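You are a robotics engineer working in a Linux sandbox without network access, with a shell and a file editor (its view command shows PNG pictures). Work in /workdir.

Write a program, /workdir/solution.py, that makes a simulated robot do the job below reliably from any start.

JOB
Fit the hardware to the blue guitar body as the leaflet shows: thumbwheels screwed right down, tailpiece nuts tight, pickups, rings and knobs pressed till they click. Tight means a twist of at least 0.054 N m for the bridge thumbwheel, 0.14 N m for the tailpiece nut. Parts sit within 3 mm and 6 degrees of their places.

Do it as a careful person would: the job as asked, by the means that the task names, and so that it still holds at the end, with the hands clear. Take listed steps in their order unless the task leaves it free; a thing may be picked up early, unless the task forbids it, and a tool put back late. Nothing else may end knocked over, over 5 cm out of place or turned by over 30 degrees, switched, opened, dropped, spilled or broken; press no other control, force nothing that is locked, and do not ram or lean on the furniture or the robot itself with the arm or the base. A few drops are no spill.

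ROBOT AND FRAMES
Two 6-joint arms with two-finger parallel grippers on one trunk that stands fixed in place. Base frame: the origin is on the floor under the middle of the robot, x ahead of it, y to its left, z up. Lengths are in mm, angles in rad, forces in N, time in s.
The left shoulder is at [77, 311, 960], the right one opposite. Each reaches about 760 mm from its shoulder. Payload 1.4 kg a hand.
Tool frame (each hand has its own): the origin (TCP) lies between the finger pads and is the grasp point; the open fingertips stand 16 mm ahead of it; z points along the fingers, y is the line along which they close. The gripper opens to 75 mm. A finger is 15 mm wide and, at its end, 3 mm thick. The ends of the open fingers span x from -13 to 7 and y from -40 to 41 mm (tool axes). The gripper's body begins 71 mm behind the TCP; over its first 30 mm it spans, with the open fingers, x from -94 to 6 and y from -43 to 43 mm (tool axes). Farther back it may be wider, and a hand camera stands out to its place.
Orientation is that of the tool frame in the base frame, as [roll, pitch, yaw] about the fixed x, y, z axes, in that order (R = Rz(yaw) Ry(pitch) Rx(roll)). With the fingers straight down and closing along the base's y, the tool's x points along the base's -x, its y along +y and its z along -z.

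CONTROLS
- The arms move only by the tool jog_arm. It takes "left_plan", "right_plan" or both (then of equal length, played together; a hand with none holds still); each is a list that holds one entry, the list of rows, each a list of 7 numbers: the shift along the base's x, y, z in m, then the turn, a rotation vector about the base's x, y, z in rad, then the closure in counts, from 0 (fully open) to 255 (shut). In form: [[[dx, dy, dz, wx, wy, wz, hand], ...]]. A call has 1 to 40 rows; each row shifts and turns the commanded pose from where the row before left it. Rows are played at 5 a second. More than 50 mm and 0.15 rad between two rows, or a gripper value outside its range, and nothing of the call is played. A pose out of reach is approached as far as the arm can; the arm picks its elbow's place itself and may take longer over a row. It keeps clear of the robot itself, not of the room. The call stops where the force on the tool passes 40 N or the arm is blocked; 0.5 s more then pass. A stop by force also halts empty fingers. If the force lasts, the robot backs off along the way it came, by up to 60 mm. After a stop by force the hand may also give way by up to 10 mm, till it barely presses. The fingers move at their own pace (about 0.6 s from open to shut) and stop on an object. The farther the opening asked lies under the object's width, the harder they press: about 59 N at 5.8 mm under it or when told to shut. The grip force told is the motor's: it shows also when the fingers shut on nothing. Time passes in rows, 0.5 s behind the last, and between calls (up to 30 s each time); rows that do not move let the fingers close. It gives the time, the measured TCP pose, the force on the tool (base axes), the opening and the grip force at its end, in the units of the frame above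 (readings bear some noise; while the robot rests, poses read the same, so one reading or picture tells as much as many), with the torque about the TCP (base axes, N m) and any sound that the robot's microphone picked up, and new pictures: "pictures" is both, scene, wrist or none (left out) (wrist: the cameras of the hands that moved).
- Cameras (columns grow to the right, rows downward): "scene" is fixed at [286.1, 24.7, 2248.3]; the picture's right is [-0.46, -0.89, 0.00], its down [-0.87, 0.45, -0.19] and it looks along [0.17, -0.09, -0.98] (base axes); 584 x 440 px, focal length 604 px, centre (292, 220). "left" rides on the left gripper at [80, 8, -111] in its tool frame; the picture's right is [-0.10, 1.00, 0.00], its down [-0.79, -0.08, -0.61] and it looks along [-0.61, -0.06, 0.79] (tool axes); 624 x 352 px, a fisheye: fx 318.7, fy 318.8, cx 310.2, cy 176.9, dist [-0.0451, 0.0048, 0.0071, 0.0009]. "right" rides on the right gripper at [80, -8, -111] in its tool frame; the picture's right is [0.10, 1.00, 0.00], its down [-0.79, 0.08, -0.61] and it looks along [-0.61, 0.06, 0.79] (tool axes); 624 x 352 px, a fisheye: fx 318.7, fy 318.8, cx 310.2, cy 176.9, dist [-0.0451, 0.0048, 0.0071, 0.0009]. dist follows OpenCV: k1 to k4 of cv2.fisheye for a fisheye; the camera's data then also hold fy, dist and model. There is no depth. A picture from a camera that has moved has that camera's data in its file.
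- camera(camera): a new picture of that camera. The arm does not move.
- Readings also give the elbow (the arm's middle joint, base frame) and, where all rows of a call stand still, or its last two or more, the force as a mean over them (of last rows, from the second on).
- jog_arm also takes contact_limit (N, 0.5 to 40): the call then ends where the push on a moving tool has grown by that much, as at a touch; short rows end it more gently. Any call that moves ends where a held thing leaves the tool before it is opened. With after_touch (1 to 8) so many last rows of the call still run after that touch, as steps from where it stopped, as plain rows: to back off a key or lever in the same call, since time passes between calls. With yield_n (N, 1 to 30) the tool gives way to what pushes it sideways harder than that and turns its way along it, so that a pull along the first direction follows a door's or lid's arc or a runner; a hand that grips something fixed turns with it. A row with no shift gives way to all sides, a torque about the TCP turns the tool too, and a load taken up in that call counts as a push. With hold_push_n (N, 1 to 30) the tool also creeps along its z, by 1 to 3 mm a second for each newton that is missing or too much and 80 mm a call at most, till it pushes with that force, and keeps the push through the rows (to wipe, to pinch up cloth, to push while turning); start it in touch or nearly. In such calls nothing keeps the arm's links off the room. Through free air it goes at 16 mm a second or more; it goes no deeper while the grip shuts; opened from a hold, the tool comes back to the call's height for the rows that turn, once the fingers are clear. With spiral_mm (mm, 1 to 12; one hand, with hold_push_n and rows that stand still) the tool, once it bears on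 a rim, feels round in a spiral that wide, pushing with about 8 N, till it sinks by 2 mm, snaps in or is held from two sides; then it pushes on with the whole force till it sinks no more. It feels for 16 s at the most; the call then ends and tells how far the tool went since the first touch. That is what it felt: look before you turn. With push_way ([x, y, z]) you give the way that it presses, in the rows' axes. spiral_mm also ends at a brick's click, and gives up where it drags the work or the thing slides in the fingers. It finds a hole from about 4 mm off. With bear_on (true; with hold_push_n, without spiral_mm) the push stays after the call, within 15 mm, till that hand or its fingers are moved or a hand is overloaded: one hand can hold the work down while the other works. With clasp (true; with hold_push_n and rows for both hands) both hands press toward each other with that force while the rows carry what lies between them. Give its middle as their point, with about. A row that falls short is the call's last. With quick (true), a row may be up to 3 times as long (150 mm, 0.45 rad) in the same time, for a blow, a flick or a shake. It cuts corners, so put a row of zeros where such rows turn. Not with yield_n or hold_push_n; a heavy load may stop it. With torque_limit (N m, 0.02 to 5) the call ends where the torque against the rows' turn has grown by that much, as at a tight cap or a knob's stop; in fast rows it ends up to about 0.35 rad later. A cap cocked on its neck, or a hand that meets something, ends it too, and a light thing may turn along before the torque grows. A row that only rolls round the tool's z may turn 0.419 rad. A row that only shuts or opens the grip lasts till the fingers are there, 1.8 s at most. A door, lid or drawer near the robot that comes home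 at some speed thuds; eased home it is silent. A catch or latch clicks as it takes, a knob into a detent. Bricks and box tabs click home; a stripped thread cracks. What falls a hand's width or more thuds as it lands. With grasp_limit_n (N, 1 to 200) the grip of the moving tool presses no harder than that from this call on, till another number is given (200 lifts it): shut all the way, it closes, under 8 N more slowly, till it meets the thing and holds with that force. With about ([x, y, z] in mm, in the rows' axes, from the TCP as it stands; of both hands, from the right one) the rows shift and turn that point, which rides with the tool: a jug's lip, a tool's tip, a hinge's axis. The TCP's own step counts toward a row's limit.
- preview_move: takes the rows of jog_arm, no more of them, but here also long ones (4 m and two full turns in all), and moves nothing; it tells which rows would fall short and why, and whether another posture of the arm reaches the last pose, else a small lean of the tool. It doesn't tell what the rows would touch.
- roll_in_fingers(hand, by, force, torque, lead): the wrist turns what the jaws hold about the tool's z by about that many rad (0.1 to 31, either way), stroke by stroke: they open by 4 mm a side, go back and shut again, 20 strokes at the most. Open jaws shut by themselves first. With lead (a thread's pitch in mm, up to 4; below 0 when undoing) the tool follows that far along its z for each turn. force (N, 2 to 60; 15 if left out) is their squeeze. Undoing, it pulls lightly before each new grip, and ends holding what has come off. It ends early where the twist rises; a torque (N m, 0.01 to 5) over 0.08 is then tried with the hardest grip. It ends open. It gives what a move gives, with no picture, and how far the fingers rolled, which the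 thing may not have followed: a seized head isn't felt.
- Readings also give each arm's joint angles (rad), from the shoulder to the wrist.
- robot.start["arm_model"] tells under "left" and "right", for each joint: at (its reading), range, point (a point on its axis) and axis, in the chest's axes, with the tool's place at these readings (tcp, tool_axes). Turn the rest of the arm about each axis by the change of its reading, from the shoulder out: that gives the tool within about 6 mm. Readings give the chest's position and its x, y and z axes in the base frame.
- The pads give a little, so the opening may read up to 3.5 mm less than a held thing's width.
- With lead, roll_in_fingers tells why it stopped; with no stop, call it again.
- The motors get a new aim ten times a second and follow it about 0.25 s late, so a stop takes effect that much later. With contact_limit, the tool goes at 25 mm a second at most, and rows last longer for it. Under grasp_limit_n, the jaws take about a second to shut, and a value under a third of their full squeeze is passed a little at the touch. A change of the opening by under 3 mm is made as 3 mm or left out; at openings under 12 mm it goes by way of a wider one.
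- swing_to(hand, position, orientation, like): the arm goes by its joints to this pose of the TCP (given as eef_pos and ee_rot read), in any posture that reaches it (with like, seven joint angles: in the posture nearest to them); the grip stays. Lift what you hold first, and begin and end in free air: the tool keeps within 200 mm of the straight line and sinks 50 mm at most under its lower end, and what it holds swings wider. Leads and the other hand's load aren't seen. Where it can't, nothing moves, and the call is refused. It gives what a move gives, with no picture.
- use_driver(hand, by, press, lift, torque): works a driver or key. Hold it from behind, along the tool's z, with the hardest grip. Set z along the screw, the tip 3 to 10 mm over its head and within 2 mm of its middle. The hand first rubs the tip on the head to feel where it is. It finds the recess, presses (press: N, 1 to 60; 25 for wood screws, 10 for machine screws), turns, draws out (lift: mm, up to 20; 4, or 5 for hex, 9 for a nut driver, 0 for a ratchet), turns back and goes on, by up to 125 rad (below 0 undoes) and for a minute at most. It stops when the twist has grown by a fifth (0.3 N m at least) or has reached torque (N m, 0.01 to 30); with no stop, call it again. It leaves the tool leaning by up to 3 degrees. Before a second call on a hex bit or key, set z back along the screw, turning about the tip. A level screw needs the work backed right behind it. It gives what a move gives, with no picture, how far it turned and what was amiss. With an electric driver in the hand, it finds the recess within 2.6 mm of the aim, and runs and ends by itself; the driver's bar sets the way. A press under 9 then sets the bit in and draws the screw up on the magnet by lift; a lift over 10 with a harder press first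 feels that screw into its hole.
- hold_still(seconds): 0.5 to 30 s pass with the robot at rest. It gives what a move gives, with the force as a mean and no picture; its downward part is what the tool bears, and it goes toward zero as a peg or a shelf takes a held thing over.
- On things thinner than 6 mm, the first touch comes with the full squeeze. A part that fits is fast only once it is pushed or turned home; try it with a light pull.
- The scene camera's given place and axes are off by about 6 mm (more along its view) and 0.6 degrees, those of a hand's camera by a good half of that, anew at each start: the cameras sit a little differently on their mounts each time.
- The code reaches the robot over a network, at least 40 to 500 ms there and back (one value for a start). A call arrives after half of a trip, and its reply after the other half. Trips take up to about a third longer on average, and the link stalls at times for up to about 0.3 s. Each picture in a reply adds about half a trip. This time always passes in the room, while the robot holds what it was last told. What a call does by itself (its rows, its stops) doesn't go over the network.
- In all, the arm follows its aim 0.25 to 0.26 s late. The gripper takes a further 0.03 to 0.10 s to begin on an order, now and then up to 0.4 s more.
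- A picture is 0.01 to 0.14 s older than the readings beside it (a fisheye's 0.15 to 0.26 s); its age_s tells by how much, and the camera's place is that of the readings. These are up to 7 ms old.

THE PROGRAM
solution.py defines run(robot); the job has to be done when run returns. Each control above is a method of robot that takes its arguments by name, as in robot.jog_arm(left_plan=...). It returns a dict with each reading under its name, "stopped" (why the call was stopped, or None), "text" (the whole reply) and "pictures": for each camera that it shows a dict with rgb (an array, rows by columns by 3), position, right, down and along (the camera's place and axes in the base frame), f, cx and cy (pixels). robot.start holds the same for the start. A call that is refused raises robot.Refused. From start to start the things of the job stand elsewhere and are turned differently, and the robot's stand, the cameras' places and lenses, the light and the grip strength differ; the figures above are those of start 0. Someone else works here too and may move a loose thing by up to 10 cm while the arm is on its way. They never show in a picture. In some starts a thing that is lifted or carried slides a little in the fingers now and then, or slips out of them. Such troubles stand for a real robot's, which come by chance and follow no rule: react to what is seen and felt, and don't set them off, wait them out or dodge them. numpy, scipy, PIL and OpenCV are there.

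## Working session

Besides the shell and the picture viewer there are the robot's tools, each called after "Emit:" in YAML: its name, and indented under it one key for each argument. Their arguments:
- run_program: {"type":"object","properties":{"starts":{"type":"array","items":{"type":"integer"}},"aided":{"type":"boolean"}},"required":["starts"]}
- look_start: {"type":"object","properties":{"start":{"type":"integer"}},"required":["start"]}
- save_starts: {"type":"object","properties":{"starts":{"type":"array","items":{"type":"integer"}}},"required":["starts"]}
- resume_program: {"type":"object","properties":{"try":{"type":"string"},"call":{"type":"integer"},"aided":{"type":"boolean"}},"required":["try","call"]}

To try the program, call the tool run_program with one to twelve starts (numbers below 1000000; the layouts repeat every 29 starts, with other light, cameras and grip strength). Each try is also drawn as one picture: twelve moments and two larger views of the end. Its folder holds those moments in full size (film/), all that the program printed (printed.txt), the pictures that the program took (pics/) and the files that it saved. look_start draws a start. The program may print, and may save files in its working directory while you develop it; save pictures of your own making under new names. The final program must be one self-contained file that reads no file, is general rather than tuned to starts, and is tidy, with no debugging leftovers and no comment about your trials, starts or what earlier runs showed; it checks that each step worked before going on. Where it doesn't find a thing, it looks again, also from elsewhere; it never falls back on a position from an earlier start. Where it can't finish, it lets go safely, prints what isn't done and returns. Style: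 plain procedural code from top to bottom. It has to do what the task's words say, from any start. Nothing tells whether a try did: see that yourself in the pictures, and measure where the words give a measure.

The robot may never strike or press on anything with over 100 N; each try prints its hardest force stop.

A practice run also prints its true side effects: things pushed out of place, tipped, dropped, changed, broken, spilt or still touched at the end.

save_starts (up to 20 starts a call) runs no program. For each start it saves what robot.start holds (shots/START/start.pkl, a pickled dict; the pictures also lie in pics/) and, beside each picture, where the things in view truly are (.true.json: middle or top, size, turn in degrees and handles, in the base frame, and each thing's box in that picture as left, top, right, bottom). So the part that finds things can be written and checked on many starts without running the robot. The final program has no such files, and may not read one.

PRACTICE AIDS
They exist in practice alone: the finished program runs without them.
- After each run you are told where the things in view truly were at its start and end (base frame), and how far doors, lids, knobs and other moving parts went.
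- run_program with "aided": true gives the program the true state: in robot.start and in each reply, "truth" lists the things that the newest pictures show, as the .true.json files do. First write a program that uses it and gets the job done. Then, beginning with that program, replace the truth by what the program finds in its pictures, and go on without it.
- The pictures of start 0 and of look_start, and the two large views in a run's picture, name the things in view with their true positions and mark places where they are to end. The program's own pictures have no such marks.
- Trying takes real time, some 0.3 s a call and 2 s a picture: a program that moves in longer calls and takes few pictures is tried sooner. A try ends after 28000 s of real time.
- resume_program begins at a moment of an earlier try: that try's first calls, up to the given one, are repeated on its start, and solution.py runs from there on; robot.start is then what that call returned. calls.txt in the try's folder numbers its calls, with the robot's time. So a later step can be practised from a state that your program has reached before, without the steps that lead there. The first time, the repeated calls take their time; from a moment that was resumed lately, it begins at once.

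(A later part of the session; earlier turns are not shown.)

```bash
cd /workdir; for r in 24 9; do sed -n '/CHECKPOINT near/,$p' runs/019_start$r/log.txt | grep -vE '^   (\.|   )|^take'  | cut -c1-260; done
```

```text
CHECKPOINT near 95.2
FETCH tailpiece [ 441.3  -240.65  746.  ] lean 34.0 yaw 0.0 29.908226725870023
grip 18.5 [   6.46   -1.87   17.72   -4.89 -145.72    1.23]
in hand 0.6863324744156484 [   6.36    0.4    17.49    0.82 -145.81   -0.38]
lifted 0.6873462518163401 [   6.59    0.39   17.08    1.06 -145.86   -0.46]
over 0.75 [ 0.2  -5.93 46.78 -0.15  0.57 -0.75] [   6.6     0.4    17.33    1.27 -146.     -0.6 ]
near 0.73 [-2.6  -2.15 32.86 -0.11  0.66 -0.04] [   6.46    0.38   17.5     1.32 -146.05   -0.65]
before [-1.01 -0.85 32.08 -0.12  0.21  0.06]
peck 0.7 [ 0.93 -0.58 23.47  0.04 -0.65 -0.07] [   6.39    0.36   17.55    1.35 -146.21   -0.68]
down 0.61 [ 1.12 -0.77  5.59 -0.08 -0.23 -0.07] [   6.47    0.32   17.44    1.32 -146.08   -0.66]
down 0.53 [ 1.75 -0.57  5.44 -0.05 -0.37 -0.12] [   6.53    0.3    17.37    1.3  -146.13   -0.64]
TRUE [('stop tailpiece', [440.0, 147.0, 796.0], [789.0, 803.0], 0)]
FETCH thumbwheel [636.1  354.77 753.  ] lean 32.0 yaw 5.4305329175214245 -29.699550921349655
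grip 19.7 [   3.46   -1.08   14.63    7.25 -147.83   -2.25]
in hand 0.8711070836386837 [   3.01   -0.06   14.47    0.01 -147.95    0.02]
lifted 0.7945301978107483 [   3.14   -0.07   14.47    0.   -148.63    0.01]
over 0.81 [-0.69  0.02 41.23 -0.2   7.53  0.16] [   2.88   -0.07   14.86    0.02 -141.44    0.06]
near 0.8 [-0.17  0.75 28.73  0.02 -0.32  0.16] [   2.76   -0.08   15.01    0.03 -142.05    0.08]
before [-0.14  0.55 27.24  0.09 -0.06 -0.15]
peck 0.78 [ 2.13  0.62 20.74  0.2  -0.89 -0.24] [   2.78   -0.07   15.01    0.04 -142.15    0.11]
before [-1.89  0.01 26.01 -0.05  0.1  -0.07]
peck 0.63 [ 0.01  0.15 10.49 -0.08 -0.57 -0.05] [   2.97   -0.06   14.81    0.04 -142.42    0.11]
down 0.57 [ 0.64  0.07  7.38 -0.1  -0.62 -0.03] [   2.94   -0.06   14.61    0.03 -142.48    0.1 ]
down 0.56 [ 0.19  0.04  5.33 -0.13 -0.36 -0.02] [   2.99   -0.04   14.49    0.03 -142.49    0.1 ]
TRUE [('stop tailpiece', [440.0, 147.0, 796.0], [789.0, 803.0], 0), ('bridge thumbwheel', [432.0, 88.0, 793.0], [790.0, 796.0], 0)]
CHECKPOINT wheel1 165.6
screw lean 0.0
on pin 0.72 [ 0.28 -0.15  4.27  0.03  0.13  0.04]
   true [([432.0, 88.0, 793.0], -135.0, [790.0, 796.0])]
on pin 0.57 [ 0.25 -0.22  4.7   0.03  0.06  0.01]
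   true [([432.0, 88.0, 793.0], -135.0, [790.0, 796.0])]
   >> 237.2 the grip shut on nothing ['fingers rolled: 1.763', 'strokes: 3', 'stopped: the grip shut on nothing']
on pin 0.8 [-0.29  0.62  4.88 -0.2  -0.28  0.12]
   true [([432.0, 88.0, 793.0], 125.0, [790.0, 796.0])]
CHECKPOINT screwed1 240.5
FETCH thumbwheel [636.1  355.77 754.  ] lean 32.0 yaw 5.529051955026545 -21.60183182433796
grip 0.0 [   6.03    0.74   15.92    8.27 -147.44   -2.25]
in hand 0 [   6.03    0.     15.92   -0.   -147.64   -0.  ]
lifted 0 [   6.03    0.     15.92   -0.   -147.64   -0.  ]
over 0 [-0.11 -0.31 40.8  -0.27  0.44 -0.29] [   6.03    0.     15.92   -0.   -147.64   -0.  ]
near 0 [-0.58  1.65 27.39  0.15  0.12  0.31] [   6.03    0.     15.92   -0.   -147.64   -0.  ]
before [-0.19  0.45 26.42  0.07 -0.02  0.17]
peck 0 [ 4.83  0.91 17.54  0.03 -1.05  0.25] [   6.03    0.     15.92   -0.   -147.64   -0.  ]
down 0 [ 7.82  0.93 13.16  0.02 -1.88  0.27] [   6.03    0.     15.92   -0.   -147.64   -0.  ]
down 0 [ 9.27  0.9  11.02 -0.   -2.07  0.26] [   6.03    0.     15.92   -0.   -147.64   -0.  ]
TRUE [('stop tailpiece', [440.0, 149.0, 796.0], [789.0, 803.0], 0), ('bridge thumbwheel', [432.0, 88.0, 793.0], [790.0, 796.0], 0)]
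CHECKPOINT wheel0 276.6
screw lean 0.0
on pin 0 [ 0.1  -0.16  6.   -0.    0.   -0.04]
   true [([432.0, 88.0, 793.0], 125.0, [790.0, 796.0])]
STROKE 0 [-0.5  -0.29 -0.4  -0.05 -0.19 -0.89] [0.1, -0.14, 0.03]
on pin 0 [-0.11  0.02  5.98 -0.    0.    0.01]
   true [([432.0, 88.0, 793.0], 125.0, [790.0, 796.0])]
STROKE 1 [-0.77 -0.02 -1.71 -0.01 -0.   -0.72] [0.09, 0.01, 0.05]
on pin 0.32 [ 0.37 -0.33  8.84  0.05  0.08 -0.11]
   true [([432.0, 88.0, 793.0], 125.0, [790.0, 796.0])]
STROKE 2 [-0.81 -0.08 -1.57  0.02 -0.18 -1.09] [0.05, -0.12, 0.06]
on pin 0.38 [ 0.08 -0.49  9.39  0.08  0.09 -0.09]
   true [([432.0, 88.0, 793.0], 125.0, [790.0, 796.0])]
STROKE 3 [-0.59 -0.36 -2.03  0.2  -0.06 -0.91] [0.06, -0.08, 0.04]
on pin 0.32 [0.05 0.03 9.59 0.   0.03 0.01]
   true [([432.0, 88.0, 793.0], 125.0, [790.0, 796.0])]
STROKE 4 [-0.55  0.25 -0.76  0.04 -0.05 -0.57] [0.11, -0.03, 0.04]
on pin 0.3 [ 0.02 -0.09  9.54  0.08  0.04 -0.13]
   true [([432.0, 88.0, 793.0], 125.0, [790.0, 796.0])]
STROKE 5 [ 0.12  0.   -1.42 -0.29 -0.2  -0.83] [0.06, -0.06, 0.05]
on pin 0.39 [-0.06  0.1   9.65 -0.06 -0.    0.04]
   true [([432.0, 88.0, 793.0], 125.0, [790.0, 796.0])]
STROKE 6 [-0.99 -0.13 -0.52 -0.19 -0.23 -0.86] [0.07, -0.18, 0.08]
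on pin 0.31 [ 0.17 -0.01  8.63 -0.05 -0.01 -0.  ]
   true [([432.0, 88.0, 793.0], 125.0, [790.0, 796.0])]
STROKE 7 [-0.95 -0.07 -2.79  0.09  0.02 -0.76] [0.04, -0.11, -0.01]
on pin 0 [-0.09  0.03  8.64 -0.   -0.    0.01]
   true [([432.0, 88.0, 793.0], 125.0, [790.0, 796.0])]
STROKE 8 [-0.54  0.01 -0.46 -0.12 -0.25 -1.04] [0.09, -0.14, 0.04]
on pin 0.34 [ 0.12 -0.22  9.15  0.04  0.04 -0.02]
   true [([432.0, 88.0, 793.0], 125.0, [790.0, 796.0])]
STROKE 9 [-0.9  -0.28  1.29  0.02 -0.25 -0.98] [0.1, -0.16, 0.06]
on pin 0.3 [ 0.02  0.1   9.7  -0.02  0.02  0.02]
   true [([432.0, 88.0, 793.0], 125.0, [790.0, 796.0])]
STROKE 10 [-0.19  0.58 -1.   -0.18 -0.05 -0.57] [0.09, -0.03, 0.06]
on pin 0 [-0.03 -0.02  9.7   0.   -0.    0.01]
   true [([432.0, 88.0, 793.0], 125.0, [790.0, 796.0])]
STROKE 11 [-1.14  0.94 -3.65  0.37  0.11 -0.77] [0.07, 0.02, 0.07]
on pin 0.32 [ 0.02  0.16  9.44 -0.05 -0.02 -0.01]
   true [([432.0, 88.0, 793.0], 125.0, [790.0, 796.0])]
STROKE 12 [-0.93 -0.05  0.44  0.04 -0.18 -0.78] [0.07, -0.16, 0.03]
on pin 0.31 [ 0.05  0.46  9.48 -0.1   0.01  0.05]
   true [([432.0, 88.0, 793.0], 125.0, [790.0, 796.0])]
STROKE 13 [-0.16 -0.32  0.58 -0.02 -0.24 -0.67] [0.13, -0.15, 0.1]
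on pin 0.32 [0.01 0.08 9.77 0.03 0.05 0.02]
   true [([432.0, 88.0, 793.0], 125.0, [790.0, 796.0])]
STROKE 14 [-0.58  0.61 -1.61 -0.25 -0.2  -0.9 ] [0.07, -0.09, 0.04]
on pin 0.36 [ 0.35  0.12 11.18 -0.02 -0.01 -0.08]
   true [([432.0, 88.0, 793.0], 125.0, [790.0, 796.0])]
STROKE 15 [-0.52  1.24 -0.44  0.08 -0.06 -0.63] [0.07, -0.02, 0.05]
on pin 0.32 [-0.03  0.11  9.72 -0.   -0.   -0.07]
   true [([432.0, 88.0, 793.0], 125.0, [790.0, 796.0])]
CHECKPOINT screwed0 547.3
CHECKPOINT near 92.8
FETCH tailpiece [ 369.39 -302.27  746.  ] lean 16.0 yaw 0.0 30.018904431450807
grip 18.6 [   2.87   -0.71   20.25    0.08 -164.14    0.07]
in hand 0.8069562374805423 [   3.26    0.01   20.55    0.05 -164.52   -0.02]
lifted 0.7641362846634815 [   3.25    0.04   20.81    0.1  -164.67   -0.02]
over 0.82 [-1.94 -1.98 47.53  0.18 -1.4  -0.06] [   3.85    0.07   22.45    0.08 -166.33   -0.05]
near 0.79 [-3.96 -1.39 31.54 -0.17  0.36  0.01] [   3.8     0.07   22.54    0.09 -166.56   -0.05]
before [-0.97 -0.33 32.6  -0.03 -0.04  0.01]
peck 0.76 [-0.59 -0.48 18.54 -0.04 -0.19  0.02] [   3.69    0.09   22.74    0.09 -166.63   -0.06]
down 0.64 [-0.24 -0.46  5.46  0.02 -0.48 -0.06] [   3.61    0.09   22.81    0.12 -166.72   -0.07]
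down 0.63 [-0.1  -0.42  5.36  0.02 -0.48 -0.09] [   3.55    0.1    22.87    0.12 -166.71   -0.08]
TRUE [('stop tailpiece', [384.0, 95.0, 796.0], [789.0, 803.0], 0)]
FETCH thumbwheel [580.07 300.55 753.  ] lean 18.0 yaw 0.0606539677002988 -40.31305164499401
grip 19.8 [   2.22   -0.37   14.32    0.09 -162.01    0.11]
in hand 0.8002221801083408 [   2.19   -0.04   14.25    0.   -162.1     0.01]
lifted 0.8276817952857652 [   2.2    -0.07   14.21    0.01 -161.94    0.03]
over 0.94 [-2.48  0.53 40.06 -0.51  0.46 -0.14] [   2.25   -0.06   13.89    0.01 -162.06    0.07]
near 0.98 [-1.04  1.74 26.79 -0.12  0.28  0.14] [   2.38   -0.05   13.68    0.01 -162.16    0.09]
before [-0.61  0.38 26.11 -0.13  0.02  0.08]
peck 0.98 [-0.21  0.73 20.83  0.09 -0.04  0.08] [   2.48   -0.04   13.53    0.02 -162.15    0.1 ]
before [-0.88 -0.21 25.85  0.11 -0.09  0.08]
peck 0.98 [ 0.24  0.31 21.24  0.06 -0.32  0.09] [   2.59   -0.04   13.37    0.02 -162.07    0.12]
before [-0.1  -0.01 26.46 -0.01  0.12  0.01]
peck 0.98 [ 2.29  0.29 22.62  0.05 -0.03  0.05] [   2.67   -0.03   13.23    0.02 -161.93    0.14]
before [-2.85  0.34 25.92  0.04  0.11  0.05]
peck 0.98 [-0.03  0.03 21.27  0.01 -0.4   0.04] [   2.7    -0.02   13.17    0.02 -161.85    0.16]
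before [-0.74 -0.11 26.43 -0.01  0.02 -0.02]
peck 0.98 [ 0.73  0.19 22.23  0.03  0.14  0.01] [   2.76   -0.02   13.08    0.03 -161.71    0.17]
before [ 0.04 -0.22 27.36  0.03  0.03  0.  ]
peck 0.98 [ 0.88 -0.59 22.23  0.14 -0.16 -0.06] [   2.79   -0.01   13.03    0.03 -161.57    0.18]
before [ 1.69 -0.39 26.78  0.13 -0.14 -0.3 ]
peck 0.98 [ 3.27 -0.29 22.77  0.09 -0.45 -0.33] [   2.81   -0.01   12.98    0.03 -161.44    0.2 ]
before [-4.41 -0.45 25.27  0.01  0.24 -0.1 ]
peck 0.92 [-1.6  -0.34 15.52  0.02 -0.38  0.05] [   2.83   -0.01   12.99    0.03 -161.35    0.2 ]
down 0.68 [-1.24  0.13  6.26  0.13  0.14  0.09] [   2.89   -0.01   12.9     0.03 -161.31    0.2 ]
down 0.72 [-1.26  0.11  6.31  0.13  0.12  0.09] [   2.95   -0.01   12.81    0.03 -161.3     0.19]
TRUE [('stop tailpiece', [384.0, 95.0, 796.0], [789.0, 803.0], 0), ('bridge thumbwheel', [376.0, 36.0, 794.0], [791.0, 797.0], 0)]
CHECKPOINT wheel1 197.4
screw lean 0.0
on pin 0.69 [-0.17  0.52  5.79  0.07  0.11  0.11]
   true [([376.0, 36.0, 794.0], -130.0, [791.0, 797.0])]
on pin 0.69 [0.03 0.07 5.16 0.06 0.04 0.  ]
   true [([376.0, 36.0, 794.0], -130.0, [791.0, 797.0])]
   >> 281.5 the grip shut on nothing ['fingers rolled: 1.78', 'strokes: 4', 'stopped: the grip shut on nothing']
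on pin 0.79 [-0.28  0.74  4.77 -0.21 -0.34  0.25]
   true [([376.0, 37.0, 793.0], 129.0, [790.0, 796.0])]
CHECKPOINT screwed1 284.6
FETCH thumbwheel [580.07 300.55 753.  ] lean 18.0 yaw 0.0606539677002988 -31.150566437802226
grip 10.2 [   2.45    0.24   15.06    0.01 -161.77    0.27]
in hand 0 [   2.45    0.     15.06   -0.   -161.77   -0.  ]
   >> 299.0 stopped in row 3 (left hand): the held thing left the tool; the commanded pose is now the measured one ['stopped in row 3 (left hand): the held thing left the tool; the commanded pose is now the measured one']
lifted 0 [   2.45    0.     15.06   -0.   -161.77   -0.  ]
over 0 [-3.88 -1.11 41.87 -0.44  0.44 -0.3 ] [   2.45    0.     15.06   -0.   -161.77   -0.  ]
near 0 [-2.22  0.66 28.19  0.03  0.14  0.12] [   2.45    0.     15.06   -0.   -161.77   -0.  ]
before [-1.32  0.6  27.52  0.03 -0.    0.14]
peck 0 [-0.59  0.57 23.55  0.09 -0.17  0.15] [   2.45    0.     15.06   -0.   -161.77   -0.  ]
before [-0.94  0.6  26.39  0.12  0.18  0.08]
peck 0 [-1.14  0.59 23.42  0.11 -0.13  0.13] [   2.45    0.     15.06   -0.   -161.77   -0.  ]
before [-0.13  0.44 27.01  0.13 -0.2   0.14]
peck 0 [ 1.33  0.62 24.28  0.11 -0.4   0.15] [   2.45    0.     15.06   -0.   -161.77   -0.  ]
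before [-2.52  0.63 26.82  0.12 -0.17  0.17]
peck 0 [-1.11  0.61 23.5   0.12 -0.77  0.16] [   2.45    0.     15.06   -0.   -161.77   -0.  ]
before [-0.65  0.61 26.54  0.12 -0.07  0.17]
peck 0 [-1.48  0.58 23.4   0.13 -0.18  0.18] [   2.45    0.     15.06   -0.   -161.77   -0.  ]
before [-1.28 -0.24 25.75 -0.09 -0.02  0.11]
peck 0 [-0.4  -0.24 23.73 -0.14 -0.1   0.13] [   2.45    0.     15.06   -0.   -161.77   -0.  ]
before [ 2.15 -0.17 25.83 -0.12  0.1   0.24]
peck 0 [ 2.36 -0.2  24.32 -0.12 -0.13  0.16] [   2.45    0.     15.06   -0.   -161.77   -0.  ]
before [-4.12 -0.18 25.23 -0.11  0.09  0.17]
peck 0 [-3.24 -0.23 22.8  -0.11 -0.38  0.15] [   2.45    0.     15.06   -0.   -161.77   -0.  ]
before [-2.19  0.32 26.77  0.06  0.04  0.15]
peck 0 [-1.57  0.63 23.4   0.09  0.03  0.18] [   2.45    0.     15.06   -0.   -161.77   -0.  ]
before [-1.86 -0.65 26.29 -0.19 -0.    0.06]
peck 0 [-0.65 -0.24 23.57 -0.16 -0.51  0.14] [   2.45    0.     15.06   -0.   -161.77   -0.  ]
before [-4.7   0.04 24.97 -0.06  0.12  0.17]
peck 0 [-3.52 -0.32 22.62 -0.13 -0.45  0.16] [   2.45    0.     15.06   -0.   -161.77   -0.  ]
before [ 2.6  -0.3  26.41 -0.11 -0.09  0.12]
peck 0 [ 3.84 -0.16 24.42 -0.15 -0.26  0.14] [   2.45    0.     15.06   -0.   -161.77   -0.  ]
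```

```bash
cd /workdir; ls; wc -l src/*.py dev.py ex8.py ex9.py; cat src/a_base.py src/b_arm.py
```

```text
ba1.pkl
ba1.py
ba2.py
ba3.pkl
ba3.py
build.py
cal1.pkl
cal1.py
cal2.py
cal3.py
cal4.py
cal5.py
cam.py
dev.py
edge.py
ex1.py
ex10.py
ex2.py
ex3.py
ex4.py
ex5.py
ex6.py
ex7.py
ex8.py
ex9.py
exlib.py
fing.pkl
fing.py
fing2.py
fr.py
fr2.py
g1.py
g2.py
kin.py
lib.py
log.txt
mont.py
out0.pkl
ov.py
p1.py
p2.py
pics
runs
shots
show.py
sn.py
solution.py
src
start0
t1.py
v
vw.py
  109 src/a_base.py
  185 src/b_arm.py
  265 src/c_see.py
   91 src/d_body.py
   54 src/e_parts.py
  149 src/f_work.py
   46 dev.py
   25 ex8.py
   62 ex9.py
  986 total
"""Fits the hardware to the guitar body.

The arms are soft and their readings are off by degrees, so every part is guided by the hand cameras: edge
models of the body and of the parts are fitted to the pictures, and a Kalman filter learns the arms' errors
from these fits. Poses are 4 x 4 matrices, lengths mm, angles rad.
"""
import cv2
import numpy as np
from scipy.interpolate import CubicSpline
from scipy.spatial.transform import Rotation

UP = np.array([0.0, 0.0, 1.0])
DEG = np.pi / 180


# ---------------------------------------------------------------- geometry

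def pose(place=(0, 0, 0), turn=(0, 0, 0)):
    T = np.eye(4)
    T[:3, :3] = cv2.Rodrigues(np.array(turn, float))[0]
    T[:3, 3] = place
    return T


def twist(d):
    return pose(d[:3], d[3:])


def untwist(T):
    return np.r_[T[:3, 3], Rotation.from_matrix(T[:3, :3]).as_rotvec()]


def inverse(T):
    out = np.eye(4)
    out[:3, :3] = T[:3, :3].T
    out[:3, 3] = -T[:3, 3] @ T[:3, :3]
    return out


def carry(T, points):
    return np.asarray(points, float) @ T[:3, :3].T + T[:3, 3]


def shifted(T, by):
    return pose(by) @ T


def step_between(A, B):
    """Shift and turn, in the base's axes, that take pose A to pose B."""
    return np.r_[B[:3, 3] - A[:3, 3], Rotation.from_matrix(B[:3, :3] @ A[:3, :3].T).as_rotvec()]


def stepped(A, d):
    out = pose(turn=d[3:]) @ A
    out[:3, 3] = A[:3, 3] + d[:3]
    return out


def heading(T):
    return np.arctan2(T[1, 0], T[0, 0])


def wrapped(angle, period=2 * np.pi):
    return (angle + period / 2) % period - period / 2


def unit(v):
    return v / (np.linalg.norm(v, axis=-1, keepdims=True) + 1e-12)


def hand_pose(place, yaw, lean):
    """Fingers down, leaning by `lean` toward the direction `yaw` and closing across that direction."""
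    return pose(place, (0, 0, yaw)) @ pose(turn=(0, np.pi - lean, 0))


# ---------------------------------------------------------------- cameras

def pixels(picture, points):
    """Pixels of points given in the camera's frame."""
    x, y, z = np.moveaxis(points, -1, 0)
    if 'dist' not in picture:
        return np.stack([picture['cx'] + picture['f'] * x / z, picture['cy'] + picture['f'] * y / z], -1)
    radius = np.hypot(x, y) + 1e-9
    angle = np.arctan2(radius, z)
    gain = angle * np.polyval(np.r_[picture['dist'][::-1], 1], angle ** 2) / radius
    return np.stack([picture['cx'] + picture['f'] * x * gain, picture['cy'] + picture['fy'] * y * gain], -1)


def stated_camera(picture):
    u, _, v = np.linalg.svd(np.array([picture['right'], picture['down'], picture['along']]).T)
    T = pose(picture['position'])
    T[:3, :3] = u @ v
    return T


def sample(image, uv):
    flat = uv.reshape(-1, uv.shape[-2], 2).astype(np.float32)
    values = cv2.remap(image, flat[..., 0], flat[..., 1], cv2.INTER_CUBIC, borderMode=cv2.BORDER_REPLICATE)
    return values.reshape(uv.shape[:-1] + image.shape[2:])


def in_view(picture, uv):
    """Which pixels lie inside the picture and are not hidden by the hand."""
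    rows, columns = picture['rgb'].shape[:2]
    u, v = np.moveaxis(np.round(uv).astype(int), -1, 0)
    inside = (u > 3) & (u < columns - 4) & (v > 3) & (v < rows - 4)
    if 'hidden' in picture:
        inside &= picture['hidden'][v.clip(0, rows - 1), u.clip(0, columns - 1)] == 0
    return inside


# ---------------------------------------------------------------- the arms' geometry and errors

JOINTS = [0, 1, 3, 4, 5, 6]
EASY_POSTURE = np.array([0.0, 0.8, 1.2, 1.1, 1.57, 0.0])
WORK_MIDDLE = pose((450, 0, 800))
LINK_KG = np.array([0.0, 1.3, 1.0, 0.4, 0.4, 0.9])
STIFFNESS = np.array([80.0, 80.0, 80.0, 13.0, 10.0, 10.0])      # N m per rad
FRICTION = np.array([0.15, 0.5, 0.15, 0.2, 0.2, 0.2]) * DEG     # how far a joint trails its command
BACKLASH = np.array([0.14, 0.03, 0.02, 0.05, 0.06, 0.03]) * DEG

# The filter's state holds, for each arm, the shift and tilt of its base, six joint offsets, four sags under
# load and six local joint errors; then the pose errors of the body and of the part in work.
LOCAL_SPREAD = np.array([0.05, 0.05, 0.05, 0.15, 0.15, 0.12]) * DEG
ARM_SPREAD = np.r_[12, 9, 3, np.r_[0.2, 0.7, 0.01, 0.6, 0.6, 0.6, 3, 3, 3, 0.06, 0.15, 0.4, 1] * DEG, LOCAL_SPREAD]
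ARM_SLOT = {'left': 0, 'right': 22}
BODY_SLOT, PART_SLOT, STATES = 44, 50, 56


def chain(arm, q):
    """The tool's pose for these joint angles, with each joint's place and axis."""
    T, points, axes = pose(arm['chest']), [], []
    for point, axis, angle in zip(arm['points'], arm['axes'], q - arm['zero']):
        points.append(T[:3, :3] @ point + T[:3, 3])
        axes.append(T[:3, :3] @ axis)
        joint = pose(turn=axis * angle)
        joint[:3, 3] = point - joint[:3, :3] @ point
        T = T @ joint
    return T @ arm['flange'], np.array(points), np.array(axes)


def jacobian(arm, q):
    T, points, axes = chain(arm, q)
    return T, np.c_[np.cross(axes, T[:3, 3] - points), axes].T


def joints_for(arm, goal, q=EASY_POSTURE):
    """Joint angles for a pose, and by how much they miss it."""
    weight = np.array([1, 1, 1, 200, 200, 200.0])
    for _ in range(30):
        T, J = jacobian(arm, q)
        miss, J = step_between(T, goal) * weight, J * weight[:, None]
        if np.linalg.norm(miss) < 0.01:
            break
        change = np.linalg.solve(J.T @ J + np.eye(6), J.T @ miss)
        q = np.clip(q + change * min(1, 0.4 / np.abs(change).max()), *arm['range'])
    return q, np.linalg.norm(miss)


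def weight_torques(arm, q):
    T, points, axes = chain(arm, q)
    middles = np.array([points[0], points[1:3].mean(0), points[2:4].mean(0), points[4], points[5],
                        carry(T, (-44, 0, -100))])
    return np.array([np.cross(middles[k:] - points[k], -9.81e-3 * UP) @ axes[k] @ LINK_KG[k:] for k in range(1, 5)])


def error_terms(arm, q):
    """The matrix that turns an arm's part of the filter state into errors of its joints."""
    sag = np.zeros((6, 4))
    sag[1:5] = np.diag(weight_torques(arm, q) - (11.0, 6.0, 0.6, 0.0))
    return np.c_[np.zeros((6, 6)), np.eye(6), sag, np.eye(6)]


def joint_errors(arm, q):
    return error_terms(arm, q) @ arm['world']['state'][arm['slot']]


def true_joints(arm):
    return arm['links'] + joint_errors(arm, arm['q'])


def base_error(arm):
    return WORK_MIDDLE @ twist(arm['world']['state'][arm['slot']][:6]) @ inverse(WORK_MIDDLE)


def tool(arm):
    """Where the tool truly is, as far as is known."""
    return base_error(arm) @ chain(arm, true_joints(arm))[0]


def readings_for(arm, goal, q=None):
    """The joint readings at which the tool truly has this pose, and the miss."""
    q, miss = joints_for(arm, inverse(base_error(arm)) @ goal, arm['q'] if q is None else q)
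    return q - joint_errors(arm, q), miss


def within_reach(arm, goal):
    q, miss = readings_for(arm, goal, EASY_POSTURE)
    spare = np.array([0.1, 0.1, 0.2, 0.08, 0.1, 0.1])
    return miss < 0.5 and (q > arm['range'][0] + spare).all() and (q < arm['range'][1] - spare).all()


def read_pose(reply, hand):
    return pose(reply[hand + '_eef_pos'], Rotation.from_euler('xyz', reply[hand + '_ee_rot']).as_rotvec())


def new_arm(world, hand):
    start = world['robot'].start
    model = start['arm_model'][hand]
    u, _, v = np.linalg.svd(np.array(model['tool_axes']).T)
    flange = pose(model['tcp'])
    flange[:3, :3] = u @ v
    limits = np.array(model['range'])[JOINTS].T
    limits[0, 2] = 0.55
    arm = dict(world=world, hand=hand, slot=slice(ARM_SLOT[hand], ARM_SLOT[hand] + len(ARM_SPREAD)), flange=flange,
               chest=np.array(start['chest position']), zero=np.array(model['at'])[JOINTS], range=limits,
               points=np.array(model['point'])[JOINTS], axes=unit(np.array(model['axis'])[JOINTS]),
               command=read_pose(start, hand), grip=0, held=None, picture=None, reply=start,
               width=start[hand + '_width'], trim=np.zeros(6))
    arm['q'] = arm['links'] = joints_for(arm, arm['command'], arm['zero'])[0]
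    arm['mount'] = inverse(arm['command']) @ stated_camera(start['pictures'][hand])
    return arm


def take_reply(arm, reply):
    """Books a reply's readings. The farther the arm went, the less its local errors are known."""
    world, hand = arm['world'], arm['hand']
    q = joints_for(arm, read_pose(reply, hand), np.array(reply[hand + '_joint angles'])[JOINTS])[0]
    kept = np.exp(-np.linalg.norm(q - arm['q']) / 0.8)
    local = np.arange(arm['slot'].stop - 6, arm['slot'].stop)
    world['state'][local] *= kept
    world['spread'][local] *= kept
    world['spread'][:, local] *= kept
    world['spread'][local, local] += (1 - kept ** 2) * LOCAL_SPREAD ** 2
    world['spread'][local, local] += (0.4 * np.minimum(np.abs(q - arm['q']), BACKLASH + 0.02 * DEG)) ** 2
    arm.update(q=q, links=np.clip(arm['links'], q - BACKLASH, q + BACKLASH), reply=reply,
               width=reply[hand + '_width'], picture=reply.get('pictures', {}).get(hand))
    return reply


# ---------------------------------------------------------------- moving

def swing(arm, command):
    """Commands a pose outright, which also tells the command anew after a call has changed it."""
    angles = Rotation.from_matrix(command[:3, :3]).as_euler('xyz')
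    robot, like = arm['world']['robot'], list(arm['reply'][arm['hand'] + '_joint angles'])
    arm['command'] = command
    try:
        take_reply(arm, robot.swing_to(hand=arm['hand'], position=command[:3, 3].tolist(), orientation=angles.tolist(), like=like))
    except robot.Refused as refusal:
        print('swing refused', refusal)


def play(arm, commands, picture=False, grips=None, **options):
    """Sends one row for each commanded pose."""
    grips = [arm['grip']] * len(commands) if grips is None else grips
    rows = []
    for command, grip in zip(commands, grips):
        d = step_between(arm['command'], command)
        rows.append([float(v) for v in np.r_[d[:3] / 1000, d[3:]]] + [int(grip)])
        arm.update(command=command, grip=grip)
    for first in range(0, len(rows), 40):
        pictures = 'wrist' if picture and first + 40 >= len(rows) else 'none'
        plan = {arm['hand'] + '_plan': [rows[first:first + 40]]}
        reply = take_reply(arm, arm['world']['robot'].jog_arm(**plan, pictures=pictures, **options))
        if reply['stopped'] or 'out of reach' in reply['text']:
            swing(arm, read_pose(reply, arm['hand']))
            break
    return reply


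def line(start, end, stride=35.0):
    d = step_between(start, end)
    count = int(max(np.linalg.norm(d[:3]) / stride, np.linalg.norm(d[3:]) / 0.13)) + 1
    return [stepped(start, d * (k + 1) / count) for k in range(count)]


def command_for(arm, goal, force=(0, 0, 0)):
    """The command under which the tool has this true pose while it exerts the force."""
    q = readings_for(arm, goal)[0]
    return chain(arm, q + np.asarray(force) @ jacobian(arm, q)[1][:3] / 1000 / STIFFNESS)[0]


def move(arm, *goals, stride=35.0, picture=False, **options):
    """Goes through true poses along straight lines."""
    commands = [arm['command']]
    for goal in goals:
        commands += line(commands[-1], command_for(arm, goal), stride)
    return play(arm, commands[1:] + commands[-1:] * picture, picture, **options)


def set_jaws(arm, opening, picture=False, **options):
    grip = round(255 * np.clip(1 - opening / 75, 0, 1))
    return play(arm, [arm['command']] * 2, picture, [grip] * 2, **options)
```

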